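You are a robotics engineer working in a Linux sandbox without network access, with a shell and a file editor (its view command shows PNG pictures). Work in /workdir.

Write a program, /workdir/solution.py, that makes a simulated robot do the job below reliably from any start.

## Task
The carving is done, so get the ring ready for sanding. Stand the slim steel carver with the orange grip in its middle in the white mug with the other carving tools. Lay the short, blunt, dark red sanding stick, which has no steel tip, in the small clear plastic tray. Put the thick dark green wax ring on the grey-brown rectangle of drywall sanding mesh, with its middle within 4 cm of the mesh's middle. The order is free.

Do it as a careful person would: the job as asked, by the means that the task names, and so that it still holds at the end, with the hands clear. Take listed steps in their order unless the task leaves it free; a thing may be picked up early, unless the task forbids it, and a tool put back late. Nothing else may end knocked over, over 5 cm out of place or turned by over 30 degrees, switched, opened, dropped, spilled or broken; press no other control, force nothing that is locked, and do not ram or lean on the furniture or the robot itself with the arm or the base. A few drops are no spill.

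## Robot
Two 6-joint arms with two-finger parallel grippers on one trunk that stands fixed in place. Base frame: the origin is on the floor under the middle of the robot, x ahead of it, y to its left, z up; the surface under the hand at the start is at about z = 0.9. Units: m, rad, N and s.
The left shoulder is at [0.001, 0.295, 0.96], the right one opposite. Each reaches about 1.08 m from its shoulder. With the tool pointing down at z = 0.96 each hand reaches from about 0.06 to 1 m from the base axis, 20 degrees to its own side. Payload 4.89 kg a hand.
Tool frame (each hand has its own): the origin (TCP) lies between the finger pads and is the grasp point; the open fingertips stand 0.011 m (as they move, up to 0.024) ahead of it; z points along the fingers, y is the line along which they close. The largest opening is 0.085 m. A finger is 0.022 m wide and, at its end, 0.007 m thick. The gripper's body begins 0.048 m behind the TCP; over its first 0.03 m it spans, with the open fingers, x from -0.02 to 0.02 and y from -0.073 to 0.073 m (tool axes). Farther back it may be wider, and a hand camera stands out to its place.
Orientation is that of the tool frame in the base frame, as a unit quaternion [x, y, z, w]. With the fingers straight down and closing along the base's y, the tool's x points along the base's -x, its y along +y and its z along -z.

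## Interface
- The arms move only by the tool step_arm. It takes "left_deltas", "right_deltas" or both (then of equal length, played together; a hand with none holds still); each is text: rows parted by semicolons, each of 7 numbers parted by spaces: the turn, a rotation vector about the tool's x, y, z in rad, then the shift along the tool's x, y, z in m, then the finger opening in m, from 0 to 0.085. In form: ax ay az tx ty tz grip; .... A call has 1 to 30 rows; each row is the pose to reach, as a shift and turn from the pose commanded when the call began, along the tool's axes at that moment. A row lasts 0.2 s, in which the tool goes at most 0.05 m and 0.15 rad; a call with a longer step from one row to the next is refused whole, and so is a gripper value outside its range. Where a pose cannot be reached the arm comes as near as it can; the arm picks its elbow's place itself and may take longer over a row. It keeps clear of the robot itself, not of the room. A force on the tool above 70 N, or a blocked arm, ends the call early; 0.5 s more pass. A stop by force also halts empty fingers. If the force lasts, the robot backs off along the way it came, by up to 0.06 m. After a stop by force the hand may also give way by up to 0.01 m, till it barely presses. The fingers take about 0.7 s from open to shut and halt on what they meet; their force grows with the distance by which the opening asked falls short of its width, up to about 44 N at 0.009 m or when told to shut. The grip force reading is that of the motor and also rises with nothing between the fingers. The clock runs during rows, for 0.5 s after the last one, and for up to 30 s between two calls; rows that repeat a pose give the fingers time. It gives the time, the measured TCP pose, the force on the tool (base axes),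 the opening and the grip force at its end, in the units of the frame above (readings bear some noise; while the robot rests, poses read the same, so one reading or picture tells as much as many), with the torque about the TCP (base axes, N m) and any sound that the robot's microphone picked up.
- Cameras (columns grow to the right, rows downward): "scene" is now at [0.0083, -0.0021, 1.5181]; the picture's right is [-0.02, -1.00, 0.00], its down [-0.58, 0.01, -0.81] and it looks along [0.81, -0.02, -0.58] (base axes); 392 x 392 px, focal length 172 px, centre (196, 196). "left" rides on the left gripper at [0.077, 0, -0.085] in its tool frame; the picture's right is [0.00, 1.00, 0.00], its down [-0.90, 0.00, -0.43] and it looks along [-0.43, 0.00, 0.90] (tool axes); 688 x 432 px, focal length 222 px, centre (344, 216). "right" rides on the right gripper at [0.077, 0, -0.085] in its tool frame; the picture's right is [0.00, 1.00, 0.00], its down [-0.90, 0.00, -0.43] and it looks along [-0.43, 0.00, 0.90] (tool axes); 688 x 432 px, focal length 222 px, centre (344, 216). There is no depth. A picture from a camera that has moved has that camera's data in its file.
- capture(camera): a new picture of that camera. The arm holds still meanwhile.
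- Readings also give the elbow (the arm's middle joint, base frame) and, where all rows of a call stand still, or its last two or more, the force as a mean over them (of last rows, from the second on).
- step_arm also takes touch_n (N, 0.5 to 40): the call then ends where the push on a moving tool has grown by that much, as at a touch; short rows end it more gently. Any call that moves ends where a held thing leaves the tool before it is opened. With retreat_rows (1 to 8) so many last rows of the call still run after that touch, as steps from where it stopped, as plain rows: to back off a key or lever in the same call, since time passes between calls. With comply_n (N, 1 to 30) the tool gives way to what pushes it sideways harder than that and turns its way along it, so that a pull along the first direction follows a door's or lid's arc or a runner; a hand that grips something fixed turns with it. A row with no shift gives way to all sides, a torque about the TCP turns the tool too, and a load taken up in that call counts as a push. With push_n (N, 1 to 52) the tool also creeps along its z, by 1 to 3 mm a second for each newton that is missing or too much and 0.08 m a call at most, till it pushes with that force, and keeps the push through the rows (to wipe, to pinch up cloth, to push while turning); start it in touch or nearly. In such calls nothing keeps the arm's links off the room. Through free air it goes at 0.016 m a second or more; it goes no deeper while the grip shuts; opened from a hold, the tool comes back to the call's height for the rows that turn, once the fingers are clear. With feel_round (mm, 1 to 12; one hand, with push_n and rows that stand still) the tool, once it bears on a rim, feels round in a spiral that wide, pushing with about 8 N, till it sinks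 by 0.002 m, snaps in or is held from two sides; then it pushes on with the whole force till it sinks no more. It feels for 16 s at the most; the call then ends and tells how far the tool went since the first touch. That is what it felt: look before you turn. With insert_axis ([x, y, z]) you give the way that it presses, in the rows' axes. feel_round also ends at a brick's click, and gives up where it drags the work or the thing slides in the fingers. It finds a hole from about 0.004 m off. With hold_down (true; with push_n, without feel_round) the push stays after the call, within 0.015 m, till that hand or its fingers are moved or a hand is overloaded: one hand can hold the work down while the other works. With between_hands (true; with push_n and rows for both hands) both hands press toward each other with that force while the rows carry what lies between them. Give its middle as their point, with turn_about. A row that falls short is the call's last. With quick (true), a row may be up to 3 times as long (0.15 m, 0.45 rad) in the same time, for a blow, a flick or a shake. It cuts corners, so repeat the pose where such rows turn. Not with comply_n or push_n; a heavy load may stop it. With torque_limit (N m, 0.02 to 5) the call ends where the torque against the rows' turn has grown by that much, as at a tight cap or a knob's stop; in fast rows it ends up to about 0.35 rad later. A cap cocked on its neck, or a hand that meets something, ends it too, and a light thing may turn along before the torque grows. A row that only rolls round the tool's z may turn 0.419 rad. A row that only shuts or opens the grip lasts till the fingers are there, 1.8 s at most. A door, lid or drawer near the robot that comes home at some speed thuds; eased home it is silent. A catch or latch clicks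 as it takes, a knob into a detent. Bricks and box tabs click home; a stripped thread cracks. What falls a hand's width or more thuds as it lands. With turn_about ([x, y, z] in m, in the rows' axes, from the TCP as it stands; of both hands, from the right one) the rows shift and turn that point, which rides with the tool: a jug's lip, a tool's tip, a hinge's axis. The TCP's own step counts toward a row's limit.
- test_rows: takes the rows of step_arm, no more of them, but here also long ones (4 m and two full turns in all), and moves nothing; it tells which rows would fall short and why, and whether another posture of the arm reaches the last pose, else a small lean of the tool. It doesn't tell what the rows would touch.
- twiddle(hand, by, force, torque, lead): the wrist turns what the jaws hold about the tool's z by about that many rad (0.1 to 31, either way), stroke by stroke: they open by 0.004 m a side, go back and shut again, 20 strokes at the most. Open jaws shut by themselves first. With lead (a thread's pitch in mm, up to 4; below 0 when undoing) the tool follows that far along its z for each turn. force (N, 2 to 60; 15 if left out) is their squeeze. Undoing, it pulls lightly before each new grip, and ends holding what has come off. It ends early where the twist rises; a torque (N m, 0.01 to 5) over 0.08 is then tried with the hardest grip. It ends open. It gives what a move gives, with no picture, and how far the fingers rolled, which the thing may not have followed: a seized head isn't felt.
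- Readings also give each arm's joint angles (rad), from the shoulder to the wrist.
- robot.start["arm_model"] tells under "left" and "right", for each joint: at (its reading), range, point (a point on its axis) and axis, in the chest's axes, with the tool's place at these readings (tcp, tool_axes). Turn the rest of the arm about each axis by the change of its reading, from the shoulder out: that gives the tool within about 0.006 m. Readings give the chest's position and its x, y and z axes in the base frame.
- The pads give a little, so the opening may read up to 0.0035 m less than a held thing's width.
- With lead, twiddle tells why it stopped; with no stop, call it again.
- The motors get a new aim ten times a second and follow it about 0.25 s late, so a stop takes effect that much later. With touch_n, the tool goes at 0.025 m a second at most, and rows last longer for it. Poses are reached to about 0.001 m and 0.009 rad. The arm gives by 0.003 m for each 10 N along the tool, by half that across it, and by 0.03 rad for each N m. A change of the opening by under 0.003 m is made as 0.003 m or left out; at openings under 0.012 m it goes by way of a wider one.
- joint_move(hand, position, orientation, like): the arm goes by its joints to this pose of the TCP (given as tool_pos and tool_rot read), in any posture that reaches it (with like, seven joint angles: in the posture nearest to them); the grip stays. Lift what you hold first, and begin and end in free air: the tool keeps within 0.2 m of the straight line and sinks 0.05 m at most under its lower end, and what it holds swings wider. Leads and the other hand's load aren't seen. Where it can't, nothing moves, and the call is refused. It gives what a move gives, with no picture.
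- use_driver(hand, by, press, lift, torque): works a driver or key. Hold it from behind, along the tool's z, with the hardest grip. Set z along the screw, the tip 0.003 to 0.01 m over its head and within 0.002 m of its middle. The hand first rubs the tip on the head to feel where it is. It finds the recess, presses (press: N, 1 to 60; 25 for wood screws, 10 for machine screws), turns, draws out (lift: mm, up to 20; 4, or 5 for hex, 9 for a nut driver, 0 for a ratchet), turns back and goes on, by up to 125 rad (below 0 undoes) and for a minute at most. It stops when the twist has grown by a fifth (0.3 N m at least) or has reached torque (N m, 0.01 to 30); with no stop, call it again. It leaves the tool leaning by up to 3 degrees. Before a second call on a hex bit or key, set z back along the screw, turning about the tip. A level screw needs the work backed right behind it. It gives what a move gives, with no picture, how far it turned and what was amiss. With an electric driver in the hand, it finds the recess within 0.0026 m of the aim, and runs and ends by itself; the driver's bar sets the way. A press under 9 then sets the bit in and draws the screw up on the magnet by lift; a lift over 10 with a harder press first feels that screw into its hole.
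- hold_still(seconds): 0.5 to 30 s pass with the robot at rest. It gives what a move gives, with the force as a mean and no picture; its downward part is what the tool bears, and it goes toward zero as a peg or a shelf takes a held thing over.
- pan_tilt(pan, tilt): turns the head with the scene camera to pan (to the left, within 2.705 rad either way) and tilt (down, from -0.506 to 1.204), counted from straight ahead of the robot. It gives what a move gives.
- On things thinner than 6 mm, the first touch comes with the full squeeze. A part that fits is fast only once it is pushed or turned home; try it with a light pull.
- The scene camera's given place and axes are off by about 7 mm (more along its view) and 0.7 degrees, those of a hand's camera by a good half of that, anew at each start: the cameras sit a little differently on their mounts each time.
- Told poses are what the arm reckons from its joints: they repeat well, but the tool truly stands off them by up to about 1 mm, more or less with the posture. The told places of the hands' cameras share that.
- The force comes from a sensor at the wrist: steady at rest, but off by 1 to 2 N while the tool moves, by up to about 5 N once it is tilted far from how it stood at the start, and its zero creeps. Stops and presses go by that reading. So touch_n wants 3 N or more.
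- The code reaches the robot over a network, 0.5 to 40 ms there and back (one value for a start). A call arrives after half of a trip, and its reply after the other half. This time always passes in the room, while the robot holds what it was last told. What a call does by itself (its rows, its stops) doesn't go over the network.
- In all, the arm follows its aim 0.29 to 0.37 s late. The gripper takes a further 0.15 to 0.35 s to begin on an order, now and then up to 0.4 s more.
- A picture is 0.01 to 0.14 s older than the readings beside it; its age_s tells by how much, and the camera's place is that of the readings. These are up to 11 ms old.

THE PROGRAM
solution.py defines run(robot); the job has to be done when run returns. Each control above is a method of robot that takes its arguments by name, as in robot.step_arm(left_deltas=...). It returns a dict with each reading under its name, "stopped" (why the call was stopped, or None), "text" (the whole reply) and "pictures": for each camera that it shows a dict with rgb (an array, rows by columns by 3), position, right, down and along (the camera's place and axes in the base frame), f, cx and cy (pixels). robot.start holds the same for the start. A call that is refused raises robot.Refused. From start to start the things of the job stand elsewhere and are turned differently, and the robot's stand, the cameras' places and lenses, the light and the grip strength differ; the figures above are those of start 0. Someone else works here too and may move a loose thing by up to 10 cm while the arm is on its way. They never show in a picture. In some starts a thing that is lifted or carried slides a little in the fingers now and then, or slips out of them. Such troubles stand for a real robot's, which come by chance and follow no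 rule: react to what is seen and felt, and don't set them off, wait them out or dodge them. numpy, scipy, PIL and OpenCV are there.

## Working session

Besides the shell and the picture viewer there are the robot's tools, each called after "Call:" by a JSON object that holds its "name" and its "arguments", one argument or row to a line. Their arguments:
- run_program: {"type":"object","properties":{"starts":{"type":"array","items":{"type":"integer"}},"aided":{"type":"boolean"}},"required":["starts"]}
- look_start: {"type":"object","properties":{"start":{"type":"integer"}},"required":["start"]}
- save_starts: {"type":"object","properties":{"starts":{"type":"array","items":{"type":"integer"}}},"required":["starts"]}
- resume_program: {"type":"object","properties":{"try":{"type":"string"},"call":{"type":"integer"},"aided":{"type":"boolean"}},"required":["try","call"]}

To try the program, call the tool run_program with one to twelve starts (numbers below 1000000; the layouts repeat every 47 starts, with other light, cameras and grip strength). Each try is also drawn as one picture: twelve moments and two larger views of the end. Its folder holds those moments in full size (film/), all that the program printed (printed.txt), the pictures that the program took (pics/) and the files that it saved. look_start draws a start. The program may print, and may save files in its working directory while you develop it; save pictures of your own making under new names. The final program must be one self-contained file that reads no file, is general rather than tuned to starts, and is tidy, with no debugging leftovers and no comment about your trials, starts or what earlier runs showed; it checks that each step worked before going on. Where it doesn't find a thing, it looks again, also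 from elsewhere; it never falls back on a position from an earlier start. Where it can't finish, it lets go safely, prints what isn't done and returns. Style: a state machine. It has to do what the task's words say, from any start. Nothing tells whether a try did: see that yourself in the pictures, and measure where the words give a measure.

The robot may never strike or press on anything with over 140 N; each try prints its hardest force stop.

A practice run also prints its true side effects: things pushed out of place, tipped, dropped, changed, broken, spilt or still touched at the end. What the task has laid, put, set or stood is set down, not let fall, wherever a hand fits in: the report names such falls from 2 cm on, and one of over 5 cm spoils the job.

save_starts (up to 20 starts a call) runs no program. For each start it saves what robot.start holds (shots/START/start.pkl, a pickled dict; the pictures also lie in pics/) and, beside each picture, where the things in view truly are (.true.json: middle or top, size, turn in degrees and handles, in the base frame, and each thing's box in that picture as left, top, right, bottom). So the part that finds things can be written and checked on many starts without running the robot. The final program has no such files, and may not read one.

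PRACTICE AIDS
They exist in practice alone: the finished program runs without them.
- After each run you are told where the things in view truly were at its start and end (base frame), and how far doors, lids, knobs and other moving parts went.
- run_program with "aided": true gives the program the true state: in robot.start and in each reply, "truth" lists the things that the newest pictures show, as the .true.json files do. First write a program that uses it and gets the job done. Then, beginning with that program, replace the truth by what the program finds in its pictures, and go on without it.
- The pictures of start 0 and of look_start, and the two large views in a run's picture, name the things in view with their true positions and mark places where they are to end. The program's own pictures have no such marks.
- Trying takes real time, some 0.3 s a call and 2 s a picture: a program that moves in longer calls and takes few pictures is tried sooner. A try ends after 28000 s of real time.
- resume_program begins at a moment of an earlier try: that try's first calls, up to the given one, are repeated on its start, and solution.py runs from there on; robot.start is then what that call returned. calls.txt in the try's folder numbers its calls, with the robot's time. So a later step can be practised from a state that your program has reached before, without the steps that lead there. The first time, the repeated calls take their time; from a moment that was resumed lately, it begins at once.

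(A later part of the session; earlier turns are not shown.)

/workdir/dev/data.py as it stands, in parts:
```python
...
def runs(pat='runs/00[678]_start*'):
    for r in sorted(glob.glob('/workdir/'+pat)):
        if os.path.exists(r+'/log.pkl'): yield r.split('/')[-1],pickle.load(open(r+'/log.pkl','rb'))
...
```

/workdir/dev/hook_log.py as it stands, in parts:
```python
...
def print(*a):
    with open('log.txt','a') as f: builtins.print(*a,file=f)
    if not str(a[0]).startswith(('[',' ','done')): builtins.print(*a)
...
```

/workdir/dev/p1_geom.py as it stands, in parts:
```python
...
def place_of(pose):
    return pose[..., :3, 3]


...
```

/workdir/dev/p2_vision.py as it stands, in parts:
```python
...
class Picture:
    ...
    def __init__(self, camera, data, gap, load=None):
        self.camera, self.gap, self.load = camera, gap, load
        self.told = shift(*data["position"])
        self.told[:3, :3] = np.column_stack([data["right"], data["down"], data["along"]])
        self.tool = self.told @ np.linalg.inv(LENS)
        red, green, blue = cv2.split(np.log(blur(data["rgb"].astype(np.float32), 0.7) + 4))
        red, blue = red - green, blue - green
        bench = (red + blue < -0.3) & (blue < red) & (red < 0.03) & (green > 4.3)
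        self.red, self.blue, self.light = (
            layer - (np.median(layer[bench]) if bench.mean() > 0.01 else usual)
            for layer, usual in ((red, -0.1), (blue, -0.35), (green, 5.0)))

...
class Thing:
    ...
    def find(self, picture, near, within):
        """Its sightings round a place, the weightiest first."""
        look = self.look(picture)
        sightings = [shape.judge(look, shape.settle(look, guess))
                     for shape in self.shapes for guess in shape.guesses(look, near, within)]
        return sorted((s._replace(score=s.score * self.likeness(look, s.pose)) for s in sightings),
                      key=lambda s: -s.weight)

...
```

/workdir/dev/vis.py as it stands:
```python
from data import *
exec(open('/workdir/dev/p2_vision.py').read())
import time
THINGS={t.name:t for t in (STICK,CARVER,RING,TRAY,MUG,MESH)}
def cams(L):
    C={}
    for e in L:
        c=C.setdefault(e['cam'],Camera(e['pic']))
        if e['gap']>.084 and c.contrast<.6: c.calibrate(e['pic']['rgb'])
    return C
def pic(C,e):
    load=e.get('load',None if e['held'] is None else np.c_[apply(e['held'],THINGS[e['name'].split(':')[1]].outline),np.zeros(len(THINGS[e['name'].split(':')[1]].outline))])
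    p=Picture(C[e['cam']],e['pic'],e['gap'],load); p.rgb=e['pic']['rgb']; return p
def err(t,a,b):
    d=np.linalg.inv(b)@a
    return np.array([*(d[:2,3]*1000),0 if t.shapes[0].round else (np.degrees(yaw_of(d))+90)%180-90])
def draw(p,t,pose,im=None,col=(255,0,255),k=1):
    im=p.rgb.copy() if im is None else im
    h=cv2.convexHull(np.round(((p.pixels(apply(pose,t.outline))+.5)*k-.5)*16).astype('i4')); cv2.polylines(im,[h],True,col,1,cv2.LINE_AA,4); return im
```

Call:
{"name": "run_program", "arguments": {
  "starts": [107,122,125,126,127],
  "aided": true
}}

```text
start 107: the program ran to its end; ended at 323 s after 164 calls; force stops 0; side effects: none; picture: runs/013_start107/film.png
truly, at the start (base frame, m): spoon carver middle [0.557, -0.506, 0.904], turned -140.0 degrees; mug top [0.792, -0.396, 0.906], turned -135.0 degrees; sanding stick middle [0.974, -0.17, 0.908], turned 5.0 degrees; clear box top [0.909, -0.269, 0.904], turned -161.0 degrees; wax ring blank middle [0.961, 0.299, 0.902], turned -115.0 degrees; drywall sanding screen middle [0.728, -0.233, 0.9], its own corners [[0.757, -0.134, 0.9], [0.632, -0.269, 0.9], [0.7, -0.332, 0.9], [0.825, -0.198, 0.9]], 100% lying open; flat wax file middle [0.584, -0.611, 0.906], turned -133.0 degrees
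truly, at the end (base frame, m): spoon carver middle [0.795, -0.426, 0.98], turned -129.0 degrees; mug top [0.792, -0.396, 0.906], turned -135.0 degrees; sanding stick middle [0.872, -0.262, 0.91], turned -115.0 degrees; clear box top [0.875, -0.259, 0.904], turned -145.0 degrees; wax ring blank middle [0.729, -0.233, 0.907], turned -136.0 degrees; drywall sanding screen middle [0.728, -0.233, 0.9], its own corners [[0.757, -0.134, 0.9], [0.632, -0.269, 0.9], [0.7, -0.332, 0.9], [0.825, -0.198, 0.9]], 100% lying open; flat wax file middle [0.584, -0.611, 0.906], turned -133.0 degrees; wax ring blank middle [0.69, -0.513, 0.904], turned -135.0 degrees; round file middle [0.617, -0.634, 0.906], turned -134.0 degrees; wax carver middle [0.782, -0.412, 0.972], turned -121.0 degrees; wax ring blank middle [0.718, -0.555, 0.906], turned -135.0 degrees; wax carver middle [0.777, -0.389, 0.972], turned -116.0 degrees; wax stock drawer middle [0.511, -0.6, 0.777], slid to 0.0 (shut 0.0, open 0.34); bench brush middle [0.64, -0.668, 0.909], turned -135.0 degrees; tool mug middle [0.779, -0.409, 0.948], turned -135.0 degrees; wax carver middle [0.806, -0.402, 0.972], turned -115.0 degrees
truly, parts that move: vice screw turns from 0 (shut) to 3060 (open) degrees: 0 at the start, 0 to 0 on the way, 0 at the end; top stack drawer slides from 0 (shut) to 340 (open) mm: 0 at the start, 0 to 0 on the way, 0 at the end; vice jaw slides from 0 (shut) to 34 (open) mm: 0 at the start, 0 to 0 on the way, 0 at the end; ball bur turns from 0 (shut) to 360 (open) degrees: 0 at the start, 0 to 0 on the way, 0 at the end; pencil drawer slides from 0 (shut) to 280 (open) mm: 0 at the start, 0 to 0 on the way, 0 at the end; tweezer leg turns from 0 (shut) to 5 (open) degrees: -0 at the start,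 -0 to -0 on the way, -0 at the end; wax stock drawer slides from 0 (shut) to 340 (open) mm: 0 at the start, 0 to 0 on the way, 0 at the end; micromotor dial turns from 0 (shut) to 180 (open) degrees: 0 at the start, 0 to 0 on the way, 0 at the end
drop 5/11 at [ 0.938 -0.22   0.969]
carry: dropped
check: the sanding stick is not in its place
drop 4/23 at [ 0.582 -0.474  0.989]
carry: dropped
drop 9/13 at [ 0.813 -0.12   0.97 ]
carry: dropped

start 122: the program ran to its end; ended at 408 s after 220 calls; force stops 0; side effects: none; picture: runs/013_start122/film.png
truly, at the start (base frame, m): spoon carver middle [0.445, -0.354, 0.904], turned -117.0 degrees; mug top [0.827, -0.29, 0.906], turned -135.0 degrees; sanding stick middle [0.718, -0.078, 0.908], turned 117.0 degrees; clear box top [1.068, -0.151, 0.904], turned -88.0 degrees; wax ring blank middle [0.997, 0.405, 0.902], turned -115.0 degrees; drywall sanding screen middle [0.764, -0.127, 0.9], its own corners [[0.792, -0.028, 0.9], [0.667, -0.163, 0.9], [0.735, -0.226, 0.9], [0.86, -0.092, 0.9]], 100% lying open; flat wax file middle [0.62, -0.505, 0.906], turned -133.0 degrees; wax carver middle [0.818, -0.306, 0.972], turned -121.0 degrees; wax carver middle [0.812, -0.283, 0.972], turned -116.0 degrees; wax ring blank middle [0.725, -0.406, 0.904], turned -135.0 degrees; wax carver middle [0.842, -0.296, 0.972], turned -115.0 degrees; wax carver middle [0.837, -0.276, 0.973], turned -117.0 degrees; tool mug middle [0.814, -0.303, 0.948], turned -135.0 degrees; round file middle [0.652, -0.528, 0.906], turned -134.0 degrees
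truly, at the end (base frame, m): spoon carver middle [0.857, -0.279, 0.981], turned -176.0 degrees; mug top [0.827, -0.29, 0.906], turned -135.0 degrees; sanding stick middle [1.059, -0.137, 0.921], turned -154.0 degrees; clear box top [1.068, -0.151, 0.904], turned -88.0 degrees; wax ring blank middle [0.762, -0.127, 0.907], turned -148.0 degrees; drywall sanding screen middle [0.764, -0.127, 0.9], its own corners [[0.794, -0.028, 0.9], [0.667, -0.162, 0.9], [0.735, -0.226, 0.9], [0.861, -0.092, 0.9]], 100% lying open; flat wax file middle [0.62, -0.505, 0.906], turned -133.0 degrees; wax tablet middle [0.502, -0.643, 0.906], turned -127.0 degrees; round file middle [0.652, -0.528, 0.906], turned -134.0 degrees; bench brush middle [0.675, -0.562, 0.909], turned -135.0 degrees; wax ring blank middle [0.725, -0.406, 0.904], turned -135.0 degrees; wax stock drawer middle [0.546, -0.494, 0.777], slid to 0.0 (shut 0.0, open 0.34); scale power button middle [0.407, -0.742, 0.919], slid to -0.0 (shut 0.0, open 0.002); wax ring blank middle [0.753, -0.449, 0.906], turned -135.0 degrees; wax pen middle [0.691, -0.652, 0.92], turned -135.0 degrees; polish tin middle [0.516, -0.757, 0.908], turned -135.0 degrees
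truly, parts that move: wax stock drawer slides from 0 (shut) to 340 (open) mm: 0 at the start, 0 to 0 on the way, 0 at the end; top stack drawer slides from 0 (shut) to 340 (open) mm: 0 at the start, 0 to 0 on the way, 0 at the end; vice screw turns from 0 (shut) to 3060 (open) degrees: 0 at the start, 0 to 0 on the way, 0 at the end; vice jaw slides from 0 (shut) to 34 (open) mm: 0 at the start, 0 to 0 on the way, 0 at the end; ball bur turns from 0 (shut) to 360 (open) degrees: 0 at the start, 0 to 0 on the way, 0 at the end; end drawer slides from 0 (shut) to 340 (open) mm: 0 at the start, 0 to 0 on the way, 0 at the end; scale power button slides from 0 (shut) to 2 (open) mm: -0 at the start, -0 to -0 on the way, -0 at the end; tare button slides from 0 (shut) to 2 (open) mm: -0 at the start, -0 to -0 on the way, -0 at the end
drop 15/16 at [ 1.036 -0.149  0.996]
carry: dropped
check: the sanding stick is not in its place
approach: there is no safe way to take the sanding stick
check: the sanding stick is not in its place
approach: there is no safe way to take the sanding stick
check: the sanding stick is not in its place
approach: there is no safe way to take the sanding stick
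approach: there is no safe way to take the sanding stick
check: the sanding stick is not in its place
approach: there is no safe way to take the sanding stick
drop 2/16 at [ 0.511 -0.309  0.989]
carry: dropped
prepare: the mug is nowhere to be seen
drop 11/13 at [ 0.804 -0.066  0.968]
carry: dropped
check: the ring is not in its place
NOT done: lay the sanding stick in the clear tray

start 125: the program ran to its end; ended at 331 s after 153 calls; force stops 0; side effects: none; picture: runs/013_start125/film.png
truly, at the start (base frame, m): spoon carver middle [0.464, -0.311, 0.904], turned -34.0 degrees; mug top [0.792, -0.254, 0.906], turned -135.0 degrees; sanding stick middle [0.837, 0.008, 0.908], turned -167.0 degrees; clear box top [1.044, -0.179, 0.904], turned -44.0 degrees; wax ring blank middle [0.961, 0.441, 0.902], turned -115.0 degrees; drywall sanding screen middle [0.728, -0.092, 0.9], its own corners [[0.757, 0.007, 0.9], [0.632, -0.127, 0.9], [0.7, -0.191, 0.9], [0.825, -0.056, 0.9]], 100% lying open
truly, at the end (base frame, m): spoon carver middle [0.792, -0.224, 0.979], turned -156.0 degrees; mug top [0.792, -0.254, 0.906], turned -135.0 degrees; sanding stick middle [1.041, -0.176, 0.91], turned 96.0 degrees; clear box top [1.042, -0.18, 0.904], turned -43.0 degrees; wax ring blank middle [0.73, -0.091, 0.907], turned -155.0 degrees; drywall sanding screen middle [0.728, -0.092, 0.9], its own corners [[0.757, 0.007, 0.9], [0.632, -0.127, 0.9], [0.7, -0.191, 0.9], [0.825, -0.056, 0.9]], 100% lying open; flat wax file middle [0.584, -0.469, 0.906], turned -133.0 degrees; wax tablet middle [0.467, -0.608, 0.906], turned -127.0 degrees; round file middle [0.617, -0.493, 0.906], turned -134.0 degrees; bench brush middle [0.64, -0.527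, 0.909], turned -135.0 degrees; wax ring blank middle [0.69, -0.371, 0.904], turned -135.0 degrees; wax stock drawer middle [0.511, -0.459, 0.777], slid to 0.0 (shut 0.0, open 0.34); wax ring blank middle [0.718, -0.414, 0.906], turned -135.0 degrees; scale power button middle [0.372, -0.707, 0.919], slid to -0.0 (shut 0.0, open 0.002); wax pen middle [0.656, -0.617, 0.92], turned -135.0 degrees; wax pen rest middle [0.645, -0.628, 0.911], turned -135.0 degrees
truly, parts that move: wax stock drawer slides from 0 (shut) to 340 (open) mm: 0 at the start, 0 to 0 on the way, 0 at the end; scale power button slides from 0 (shut) to 2 (open) mm: -0 at the start, -0 to -0 on the way, -0 at the end; micromotor dial turns from 0 (shut) to 180 (open) degrees: 0 at the start, 0 to 0 on the way, 0 at the end; ball bur turns from 0 (shut) to 360 (open) degrees: 0 at the start, 0 to 0 on the way, 0 at the end; vice screw turns from 0 (shut) to 3060 (open) degrees: 0 at the start, 0 to 0 on the way, 0 at the end; vice jaw slides from 0 (shut) to 34 (open) mm: 0 at the start, 0 to 0 on the way, 0 at the end; top stack drawer slides from 0 (shut) to 340 (open) mm: 0 at the start, 0 to 0 on the way, 0 at the end; pencil drawer slides from 0 (shut) to 280 (open) mm: 0 at the start, 0 to 0 on the way, 0 at the end
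drop 17/36 at [ 0.866 -0.025  0.99 ]
carry: dropped
drop 3/22 at [ 0.532 -0.301  0.99 ]
carry: dropped
drop 7/13 at [0.851 0.067 0.97 ]
carry: dropped

start 126: the program ran to its end; ended at 352 s after 194 calls; force stops 0; side effects: none; picture: runs/013_start126/film.png
truly, at the start (base frame, m): spoon carver middle [0.432, -0.463, 0.904], turned 57.0 degrees; mug top [0.792, -0.255, 0.906], turned -135.0 degrees; sanding stick middle [0.813, 0.064, 0.908], turned -104.0 degrees; clear box top [0.986, -0.072, 0.904], turned 122.0 degrees; wax ring blank middle [0.962, 0.441, 0.902], turned -115.0 degrees; drywall sanding screen middle [0.728, -0.092, 0.9], its own corners [[0.757, 0.007, 0.9], [0.632, -0.127, 0.9], [0.7, -0.191, 0.9], [0.825, -0.056, 0.9]], 100% lying open; flat wax file middle [0.584, -0.469, 0.906], turned -133.0 degrees; wax ring blank middle [0.689, -0.371, 0.904], turned -135.0 degrees; wax carver middle [0.782, -0.27, 0.972], turned -121.0 degrees; wax carver middle [0.777, -0.248, 0.972], turned -116.0 degrees; round file middle [0.617, -0.493, 0.906], turned -134.0 degrees; wax carver middle [0.806, -0.261, 0.972], turned -115.0 degrees; wax carver middle [0.802, -0.24, 0.973], turned -117.0 degrees; tool mug middle [0.779, -0.268, 0.948], turned -135.0 degrees; wax ring blank middle [0.718, -0.414, 0.906], turned -135.0 degrees; bench brush middle [0.64, -0.527, 0.909], turned -135.0 degrees
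truly, at the end (base frame, m): spoon carver middle [0.792, -0.224, 0.98], turned -158.0 degrees; mug top [0.792, -0.255, 0.906], turned -135.0 degrees; sanding stick middle [0.964, 0.035, 0.908], turned -159.0 degrees; clear box top [0.986, -0.072, 0.904], turned 122.0 degrees; wax ring blank middle [0.728, -0.092, 0.907], turned -142.0 degrees; drywall sanding screen middle [0.729, -0.092, 0.9], its own corners [[0.758, 0.007, 0.9], [0.632, -0.127, 0.9], [0.7, -0.191, 0.9], [0.825, -0.057, 0.9]], 100% lying open; flat wax file middle [0.584, -0.469, 0.906], turned -133.0 degrees; wax tablet middle [0.467, -0.608, 0.906], turned -127.0 degrees; round file middle [0.617, -0.493, 0.906], turned -134.0 degrees; bench brush middle [0.64, -0.527, 0.909], turned -135.0 degrees; wax ring blank middle [0.689, -0.371, 0.904], turned -135.0 degrees; wax stock drawer middle [0.511, -0.459, 0.777], slid to 0.0 (shut 0.0, open 0.34); wax ring blank middle [0.718, -0.414, 0.906], turned -135.0 degrees; scale power button middle [0.372, -0.707, 0.919], slid to -0.0 (shut 0.0, open 0.002); wax pen middle [0.656, -0.617, 0.92], turned -135.0 degrees; wax pen rest middle [0.645, -0.628, 0.911], turned -135.0 degrees
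truly, parts that move: wax stock drawer slides from 0 (shut) to 340 (open) mm: 0 at the start, 0 to 0 on the way, 0 at the end; scale power button slides from 0 (shut) to 2 (open) mm: -0 at the start, -0 to -0 on the way, -0 at the end; micromotor dial turns from 0 (shut) to 180 (open) degrees: 0 at the start, 0 to 0 on the way, 0 at the end; ball bur turns from 0 (shut) to 360 (open) degrees: 0 at the start, 0 to 0 on the way, 0 at the end; vice screw turns from 0 (shut) to 3060 (open) degrees: 0 at the start, 0 to 0 on the way, 0 at the end; vice jaw slides from 0 (shut) to 34 (open) mm: 0 at the start, 0 to 0 on the way, 0 at the end; pencil drawer slides from 0 (shut) to 280 (open) mm: 0 at the start, 0 to 0 on the way, 0 at the end; small right drawer slides from 0 (shut) to 220 (open) mm: 0 at the start, 0 to 0 on the way, 0 at the end
drop 5/7 at [ 0.939 -0.038  0.972]
carry: dropped
check: the sanding stick is not in its place
approach: there is no safe way to take the sanding stick
approach: there is no safe way to take the sanding stick
approach: there is no safe way to take the sanding stick
approach: there is no safe way to take the sanding stick
approach: there is no safe way to take the sanding stick
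approach: there is no safe way to take the sanding stick
approach: there is no safe way to take the sanding stick
approach: there is no safe way to take the sanding stick
drop 8/16 at [ 0.64  -0.28   1.069]
carry: dropped
drop 9/12 at [ 0.79  -0.008  0.97 ]
carry: dropped
check: the ring is not in its place
NOT done: lay the sanding stick in the clear tray

start 127: the program ran to its end; ended at 256 s after 125 calls; force stops 0; side effects: none; picture: runs/013_start127/film.png
truly, at the start (base frame, m): spoon carver middle [0.353, -0.427, 0.904], turned 133.0 degrees; mug top [0.721, -0.325, 0.906], turned -135.0 degrees; sanding stick middle [0.857, -0.106, 0.908], turned -48.0 degrees; clear box top [0.933, -0.199, 0.904], turned 92.0 degrees; wax ring blank middle [0.891, 0.37, 0.902], turned -115.0 degrees; drywall sanding screen middle [0.658, -0.163, 0.9], its own corners [[0.686, -0.063, 0.9], [0.561, -0.198, 0.9], [0.629, -0.262, 0.9], [0.754, -0.127, 0.9]], 100% lying open; wax carver middle [0.712, -0.341, 0.972], turned -121.0 degrees; wax carver middle [0.706, -0.319, 0.972], turned -116.0 degrees; wax carver middle [0.736, -0.332, 0.972], turned -115.0 degrees; wax carver middle [0.731, -0.311, 0.973], turned -117.0 degrees; tool mug middle [0.708, -0.338, 0.948], turned -135.0 degrees; wax ring blank middle [0.619, -0.442, 0.904], turned -135.0 degrees; flat wax file middle [0.514, -0.54, 0.906], turned -133.0 degrees; wax ring blank middle [0.647, -0.484, 0.906], turned -135.0 degrees; round file middle [0.546, -0.564, 0.906], turned -134.0 degrees; bench brush middle [0.569, -0.597, 0.909], turned -135.0 degrees
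truly, at the end (base frame, m): spoon carver middle [0.721, -0.294, 0.98], turned -162.0 degrees; mug top [0.721, -0.325, 0.906], turned -135.0 degrees; sanding stick middle [0.948, -0.196, 0.91], turned 48.0 degrees; clear box top [0.933, -0.199, 0.904], turned 92.0 degrees; wax ring blank middle [0.657, -0.163, 0.907], turned -138.0 degrees; drywall sanding screen middle [0.658, -0.162, 0.9], its own corners [[0.686, -0.063, 0.9], [0.561, -0.198, 0.9], [0.629, -0.261, 0.9], [0.754, -0.127, 0.9]], 100% lying open; flat wax file middle [0.514, -0.54, 0.906], turned -133.0 degrees; wax ring blank middle [0.619, -0.442, 0.904], turned -135.0 degrees; round file middle [0.546, -0.564, 0.906], turned -134.0 degrees; wax ring blank middle [0.647, -0.484, 0.906], turned -135.0 degrees; bench brush middle [0.569, -0.597, 0.909], turned -135.0 degrees; wax carver middle [0.711, -0.341, 0.972], turned -122.0 degrees; wax carver middle [0.706, -0.319, 0.972], turned -116.0 degrees; wax tablet middle [0.396, -0.679, 0.906], turned -127.0 degrees; tool mug middle [0.708, -0.338, 0.948], turned -135.0 degrees; wax carver middle [0.736, -0.332, 0.972], turned -111.0 degrees
truly, parts that move: vice screw turns from 0 (shut) to 3060 (open) degrees: 0 at the start, 0 to 0 on the way, 0 at the end; vice jaw slides from 0 (shut) to 34 (open) mm: 0 at the start, 0 to 0 on the way, 0 at the end; ball bur turns from 0 (shut) to 360 (open) degrees: 0 at the start, 0 to 0 on the way, 0 at the end; pencil drawer slides from 0 (shut) to 280 (open) mm: 0 at the start, 0 to 0 on the way, 0 at the end; small right drawer slides from 0 (shut) to 220 (open) mm: 0 at the start, 0 to 0 on the way, 0 at the end; top stack drawer slides from 0 (shut) to 340 (open) mm: 0 at the start, 0 to 0 on the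 way, 0 at the end; ball bur turns from 0 (shut) to 360 (open) degrees: 0 at the start, 0 to 0 on the way, 0 at the end; wax stock drawer slides from 0 (shut) to 340 (open) mm: 0 at the start, 0 to 0 on the way, 0 at the end
drop 7/7 at [ 0.933 -0.204  0.969]
carry: dropped
drop 1/23 at [ 0.388 -0.437  0.971]
carry: dropped
drop 8/13 at [ 0.762 -0.027  0.968]
carry: dropped
```

```bash
cd /workdir/dev; export OMP_NUM_THREADS=1; sed -i "s/if e\['held'\] is not None and th in now:/if e['held'] is not None and th in now and th!='ring':/" audit.py; python3 audit.py '013*' | grep -v 'drop\|check:'; grep -h take:ring ../runs/013*/log.txt
```

```text
013_start107 stick [27. 35.] top0.916 carver [0.905, 1.055] r30 ring 1 err[2.3, 0.6, 1.3, 1.3, 1.3, 1.9] 
    su5 pr2 ap1 ch3 pr4 ap1 ca1 ch3 pr2 ap1 pr3 ap1 ca1 ch1 su3 pr3 ap4 pr3 ap1 ca1 ch1 re3 
    tray@17 moved 35 
    carver@23 moved 16 
    ring@39 moved 450 
013_start122 stick [50. 29.] top0.938 carver [0.905, 1.056] r32 ring 2 err[1.0, 1.4, 2.2, 3.0, 1.1] 
    su6 pr2 ap1 ch2 pr3 ch2 pr3 ch2 pr6 ch2 pr3 pr2 ap1 pr26 ap1 ca1 ch1 su2 pr3 ap4 ch1 pr3 ap1 ca1 ch1 re1 
    carver@35 moved 63 
    approach: there is no safe way to take the sanding stick 
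    prepare: the mug is nowhere to be seen 
    NOT done: lay the sanding stick in the clear tray
013_start125 stick [32. 34.] top0.916 carver [0.905, 1.054] r30 ring 2 err[1.3, 0.6, 1.4, 0.8, 0.7, 2.3] 
    su5 pr2 ap1 pr3 ap1 ca3 ch3 pr2 ap1 pr3 ap1 ca1 ch1 su2 pr3 ap1 pr3 ap1 ca1 ch1 re3 
    sanding stick@8 moved 50 
    carver@21 moved 58 
    ring@33 moved 390 
013_start126 stick [139.  51.] top0.916 carver [0.905, 1.054] r31 ring 1 err[1.2, 1.2, 0.7, 2.2, 0.8] 
    su5 pr2 ap1 ch2 pr24 pr2 ap1 pr4 ap1 ca1 ch1 su2 pr3 ap1 ch3 pr10 ap1 ca1 ch1 re1 
    carver@37 moved 356 
    approach: there is no safe way to take the sanding stick 
    approach: there is no safe way to take the sanding stick 
    approach: there is no safe way to take the sanding stick 
    NOT done: lay the sanding stick in the clear tray
013_start127 stick [32. 45.] top0.916 carver [0.905, 1.055] r31 ring 1 err[1.1, 0.8, 1.8, 1.3, 0.8] 
    su5 pr2 ap1 ch2 pr2 ap1 pr3 ap1 ca1 ch1 su2 pr3 ap1 pr3 ap1 ca1 ch1 re3 
    carver@13 moved 21 
    ring@25 moved 417 
[258s cpu0.2 pic39] take:ring p=[1.001 0.12  0.967] z=[ 0.28 -0.69 -0.67] gap=0.0262
[290s cpu0.0 pic43] take:ring p=[ 0.814 -0.128  0.963] z=[ 0.14 -0.15 -0.98] gap=0.0262
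[346s cpu0.2 pic73] take:ring p=[1.024 0.228 0.966] z=[ 0.32 -0.66 -0.68] gap=0.0267
[382s cpu0.0 pic78] take:ring p=[ 0.813 -0.077  0.961] z=[ 0.06 -0.08 -0.99] gap=0.0267
[266s cpu0.2 pic33] take:ring p=[0.989 0.251 0.968] z=[ 0.34  0.34 -0.88] gap=0.0265
[296s cpu0.0 pic37] take:ring p=[0.854 0.065 0.961] z=[-0.  0. -1.] gap=0.0269
[257s cpu0.2 pic50] take:ring p=[0.976 0.239 0.967] z=[ 0.33  0.34 -0.88] gap=0.0268
[325s cpu0.0 pic64] take:ring p=[ 0.797 -0.012  0.961] z=[ 0.   -0.01 -1.  ] gap=0.0264
[187s cpu0.1 pic25] take:ring p=[0.928 0.191 0.966] z=[ 0.13  0.1  -0.99] gap=0.0268
[220s cpu0.0 pic29] take:ring p=[ 0.763 -0.026  0.959] z=[-0.  0. -1.] gap=0.0268
```

```bash
cd /workdir/dev; export OMP_NUM_THREADS=1; cat > t20.py <<'E'
"""weights of a thing in its close views"""
from vis import *
t=[v for k,v in THINGS.items() if sys.argv[2] in k][0]
for r,L in runs('runs/'+sys.argv[1]):
    C=cams(L); o=[]; T=L[-1]['at'][t.name]
    for k,e in enumerate(L):
        if e['held'] is not None or k<4: continue
        if np.linalg.norm(e['pic']['position'][:2]-T[:2,3])>float(sys.argv[3]): continue
        p=pic(C,e); S=t.find(p,place_of(T),.05)
        o.append(f"{k}:{S[0].score:.2f}/{S[0].seen:.1f}" if S else f'{k}:-')
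    print(r,*o)
E
python3 t20.py '01*' mug .075
```

```text
010_start101 4:0.90/1.0 12:0.88/1.0 18:0.89/1.0 30:0.89/1.0
010_start102 4:0.90/1.0 12:0.87/1.0 20:0.89/1.0 32:0.86/1.0
010_start103 4:0.89/1.0 15:0.89/1.0 21:0.91/1.0 33:0.89/1.0
010_start104 4:0.92/1.0 12:0.89/1.0 18:0.89/1.0 30:0.92/1.0
010_start105 4:0.89/1.0 12:0.89/1.0 18:0.88/1.0 33:0.88/1.0
010_start106 4:0.90/1.0 12:0.87/1.0 18:0.91/1.0 30:0.89/1.0
010_start107 4:0.84/1.0 19:0.80/1.0 25:0.89/1.0 40:0.81/1.0
010_start108 4:0.89/1.0 12:0.89/1.0 18:0.92/1.0 33:0.89/1.0
011_start107 4:0.87/1.0 86:0.79/1.0 89:0.79/1.0 90:0.84/1.0 91:0.65/1.0 92:0.80/1.0 93:0.68/1.0 99:0.86/1.0 111:0.77/1.0
011_start111 4:0.88/1.0 13:0.63/1.0 30:0.89/1.0 33:0.86/1.0 34:0.71/1.0 35:0.61/1.0 36:0.82/1.0 37:0.64/1.0 38:0.81/1.0 44:0.91/1.0 62:0.89/1.0
011_start112 4:0.87/1.0 15:0.90/1.0 18:0.90/1.0 23:0.89/1.0 39:0.91/1.0
011_start114 4:0.90/1.0 19:0.88/1.0 22:0.86/1.0 27:0.91/1.0 43:0.90/1.0
012_start115 4:0.88/1.0 17:0.88/1.0 24:0.92/1.0 42:0.92/1.0
012_start116 4:0.88/1.0 17:0.90/1.0 24:0.90/1.0 41:0.83/1.0
012_start119 4:0.88/1.0 16:0.80/1.0 23:0.79/1.0 43:0.85/1.0
012_start120 4:0.92/1.0 19:0.89/1.0 26:0.91/1.0 45:0.91/1.0
012_start121 4:0.89/1.0 17:0.90/1.0 24:0.91/1.0 42:0.92/1.0
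013_start107 4:0.88/1.0 20:0.78/1.0 23:0.84/1.0 28:0.86/1.0 47:0.78/1.0
013_start122 5:0.89/1.0 32:0.92/1.0 35:0.64/1.0 42:0.90/0.8 46:0.65/1.0 57:0.90/0.8 63:0.90/1.0 80:0.87/1.0
013_start125 4:0.88/1.0 18:0.88/1.0 21:0.76/1.0 26:0.88/1.0 41:0.87/1.0
013_start126 4:0.87/1.0 34:0.91/1.0 37:0.74/1.0 43:0.91/1.0 66:0.88/1.0
013_start127 4:0.89/1.0 10:0.89/1.0 13:0.86/1.0 18:0.89/1.0 33:0.87/1.0
```

```bash
cd /workdir; ls; ls dev; wc -l dev/p*.py; cat dev/build.sh; cat dev/p1_geom.py
```

```text
dev
pics
runs
shots
solution.py
start0
a.png
audit.py
b.png
ba.py
base.py
build.sh
data.py
ed.py
ev1.py
fake.py
hook_drop.py
hook_log.py
hook_move.py
hook_truth.py
kin.py
mont.py
moves.py
old
p1_geom.py
p2_stub.py
p2_vision.py
p3_motion.py
p4_job.py
probe1.py
probe2.py
show.py
summ.py
t1.py
t10.py
t11.py
t12.py
t13.py
t14.py
t15.py
t16.py
t17.py
t18.py
t19.py
t2.py
t20.py
t3.py
t4.py
t5.py
t6.py
t7.py
t8.py
t9.py
v1.py
v2.py
v3.py
vis.py
why.py
  201 dev/p1_geom.py
   17 dev/p2_stub.py
  519 dev/p2_vision.py
  202 dev/p3_motion.py
  611 dev/p4_job.py
   19 dev/probe1.py
   26 dev/probe2.py
 1595 total
cd /workdir; cat dev/p1_geom.py dev/p2_vision.py dev/p3_motion.py dev/p4_job.py $1 > solution.py; python3 -c "
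import solution as s,numpy as np
for d in (s.SURVEY,s.SEARCH):
    for h,P in d.items():
        q=s.joints_for(h,np.array(P)); assert np.isfinite(q).all(),(h,q); c=s.Room().clearance(h,q,.085); assert c.min()>.005,(h,c)
"; rm -rf __pycache__
"""Get a wax ring ready for sanding.

The sanding stick is laid in the clear tray, the orange carver is stood in the mug and the green
ring is put on the sanding mesh. Things are found by fitting their outlines to the hand cameras'
pictures. Grasps, views and routes are chosen with a model of the arms, clear of what was seen.
A state machine (class Job) runs the steps and checks each of them.

Poses are 4x4 matrices in the base frame; most functions also take stacks of them.
"""
from contextlib import suppress
from functools import cached_property, partial
from itertools import islice
from typing import NamedTuple

import cv2
import numpy as np
from scipy import ndimage
from scipy.spatial import cKDTree
from scipy.spatial.transform import Rotation

BENCH_Z = 0.9
CEILING_Z, CEILING_FROM = 1.40, 0.78    # headroom kept for lamps and shelves, from this radius on
WIDE_OPEN = 0.085


# ------------------------------------------------------------------------------------ geometry

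def shift(x=0.0, y=0.0, z=0.0):
    x, y, z = np.broadcast_arrays(x, y, z)
    pose = np.tile(np.eye(4), x.shape + (1, 1))
    pose[..., :3, 3] = np.stack([x, y, z], -1)
    return pose


def turn(axis, angle):
    angle = np.asarray(angle, float)
    i, j = {"x": (1, 2), "y": (2, 0), "z": (0, 1)}[axis]
    pose = np.tile(np.eye(4), angle.shape + (1, 1))
    pose[..., i, i] = pose[..., j, j] = np.cos(angle)
    pose[..., j, i] = np.sin(angle)
    pose[..., i, j] = -np.sin(angle)
    return pose


def apply(pose, points):
    return points @ np.swapaxes(pose[..., :3, :3], -1, -2) + pose[..., None, :3, 3]


def place_of(pose):
    return pose[..., :3, 3]


def yaw_of(pose):
    return np.arctan2(pose[..., 1, 0], pose[..., 0, 0])


def apart(pose, other):
    """Level distance between two poses."""
    return np.linalg.norm(pose[..., :2, 3] - other[..., :2, 3], axis=-1)


def unit(vector):
    return vector / np.linalg.norm(vector, axis=-1, keepdims=True)


def grid(*axes):
    return [a.ravel() for a in np.meshgrid(*axes, indexing="ij")]


def box(length, width, bottom, top):
    return np.stack(grid([-length / 2, length / 2], [-width / 2, width / 2], [bottom, top]), -1)


def circle(radius, z, count=24):
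    angle = np.linspace(0, 2 * np.pi, count, endpoint=False)
    return np.stack([radius * np.cos(angle), radius * np.sin(angle), np.full(count, z)], -1)


FINGERS_DOWN = turn("y", np.pi)


# ----------------------------------------------------------------------------------- arm model
# Written for the right arm; the left one is its mirror image.

ARM_BASE = np.array([0.06, -0.42, 0.96])
UPPER_ARM, FOREARM, WRIST_SIDE, WRIST_LINK, HAND = 0.425, 0.392, 0.134, 0.1, 0.242
TOOL_MOUNT = turn("x", -np.pi / 2) @ turn("z", np.pi)
MIRROR = {"right": np.eye(4), "left": np.diag([1.0, -1.0, 1.0, 1.0])}
JOINT_MIN = np.array([-1.3, -1.2, 0.14, -0.6, 0.4, -3.02])
JOINT_MAX = np.array([1.0, 1.9, 2.52, 3.6, 2.7, 3.02])


def joints_for(hand, pose):
    """The six joint angles that give a tool pose; NaN where it is out of reach."""
    pose = MIRROR[hand] @ pose @ MIRROR[hand]
    wrist = place_of(pose) - HAND * pose[..., :3, 2] - ARM_BASE
    with np.errstate(invalid="ignore"):
        out = np.sqrt(wrist[..., 0] ** 2 + wrist[..., 1] ** 2 - WRIST_SIDE ** 2)
        pan = np.arctan2(wrist[..., 1], wrist[..., 0]) - np.arctan2(WRIST_SIDE, out)
        local = turn("z", -pan) @ pose
        swing = np.arccos(local[..., 1, 2])
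        pitch = np.arctan2(-local[..., 0, 2], -local[..., 2, 2])
        x, z = out - WRIST_LINK * np.cos(pitch), wrist[..., 2] + WRIST_LINK * np.sin(pitch)
        elbow = np.arccos((x * x + z * z - UPPER_ARM ** 2 - FOREARM ** 2)
                          / (2 * UPPER_ARM * FOREARM))
    lift = np.arctan2(x, z) - np.arctan2(FOREARM * np.sin(elbow),
                                         UPPER_ARM + FOREARM * np.cos(elbow))
    rest = turn("x", swing) @ turn("y", -pitch) @ local @ TOOL_MOUNT.T
    roll = np.arctan2(rest[..., 0, 2], rest[..., 0, 0])
    joints = np.stack([pan, lift, elbow, lift + elbow - pitch, swing, roll], -1)
    allowed = ((joints >= JOINT_MIN) & (joints <= JOINT_MAX)).all(-1, keepdims=True)
    return np.where(allowed, joints, np.nan)


def link_frames(hand, joints):
    """Poses of the forearm, the wrist link and the tool."""
    pan, lift, elbow, bend, swing, roll = np.moveaxis(joints, -1, 0)
    forearm = (shift(*ARM_BASE) @ turn("z", pan) @ turn("y", lift) @ shift(z=UPPER_ARM)
               @ turn("y", elbow))
    link = forearm @ shift(0, WRIST_SIDE, FOREARM) @ turn("y", -bend)
    tool = (link @ shift(WRIST_LINK) @ turn("x", -swing) @ turn("y", roll) @ shift(y=HAND)
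            @ TOOL_MOUNT)
    return MIRROR[hand] @ forearm, MIRROR[hand] @ link, MIRROR[hand] @ tool @ MIRROR[hand]


def outward(hand, place):
    """Level direction from an arm's base to a place."""
    return unit((place - MIRROR[hand][:3, :3] @ ARM_BASE) * [1, 1, 0])


def chain(start, end, radius, count):
    """A row of balls (x, y, z, radius)."""
    return np.linspace([*start, radius], [*end, radius], count)


FOREARM_BALLS = np.vstack([chain((0, 0.007, 0.15), (0, 0.007, FOREARM), 0.043, 9),
                           chain((0, -0.03, FOREARM), (0, 0.11, FOREARM), 0.044, 6)])
LINK_BALLS = chain((-0.035, 0, 0), (WRIST_LINK, 0, 0), 0.044, 6)


def fingertip_z(gap):
    """How far the fingertips stand ahead of the TCP at an opening."""
    return np.sqrt(0.0575 ** 2 - (gap / 2 - 0.0055) ** 2) - 0.033


def fingertips(gap):
    """Outer corners of the two fingertips, in the tool frame."""
    return box(0.022, gap + 0.015, fingertip_z(gap), fingertip_z(gap))[::2]


def finger_balls(gap):
    y, tip = gap / 2, fingertip_z(gap)
    one = [chain((x, y + 0.004, tip - 0.003), (x, y + 0.004, tip - 0.033), 0.004, 6)
           for x in (-0.0075, 0.0075)]
    one.append(chain((0, y + 0.007, tip - 0.012), (0, y + 0.009, tip - 0.036), 0.007, 4))
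    one = np.vstack(one)
    return np.vstack([one, one * [1, -1, 1, 1]])


def hand_balls(gap):
    y, tip = gap / 2, fingertip_z(gap)
    knuckle = (0, 0.055 + 0.08 * gap, -0.064 - 0.27 * gap)
    side = np.vstack([chain((0, y + 0.024, tip - 0.051), knuckle, 0.014, 4)]
                     + [chain((x, y + 0.008, tip - 0.045), (x, 0.013, -0.07), 0.011, 4)
                        for x in (-0.012, 0.012)])
    body = chain((0, 0, -0.1), (0, 0, -HAND - 0.025), 0.046, 7)
    camera = chain((-0.048, 0, -0.103), (0.082, 0, -0.098), 0.029, 5)
    return np.vstack([side, side * [1, -1, 1, 1], body, camera])


class Room:
    """What an arm has to keep clear of: the bench top, the headroom and a cloud of points."""

    def __init__(self, *clouds):
        self.tree = cKDTree(np.vstack([np.zeros((1, 3)), *clouds]))

    def _room(self, frame, balls, over_bench):
        centres = apply(frame, balls[..., :3])
        room = self.tree.query(centres, distance_upper_bound=balls[..., 3].max() + 0.07)[0]
        if over_bench:
            room = np.minimum(room, centres[..., 2] - BENCH_Z)
            inside = CEILING_FROM - np.hypot(centres[..., 0], centres[..., 1])
            room = np.minimum(room, np.maximum(CEILING_Z - centres[..., 2], inside) + 0.03)
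        return (room - balls[..., 3]).min(-1)

    def clearance(self, hand, joints, gap, load=None, landing=False):
        """Least free distance round the arm and its load (balls in the tool frame).

        The room round the arm's links counts by half, so that they get a wider berth. When
        landing, the fingers and the load may come down to the bench top.
        """
        forearm, link, tool = link_frames(hand, joints)
        rooms = [self._room(forearm, FOREARM_BALLS, True) / 2,
                 self._room(link, LINK_BALLS, True) / 2,
                 self._room(tool, hand_balls(gap), True),
                 self._room(tool, finger_balls(gap), not landing)]
        if load is not None:
            rooms.append(self._room(tool, load, not landing))
        return np.minimum(np.min(rooms, 0), 0.035)
```

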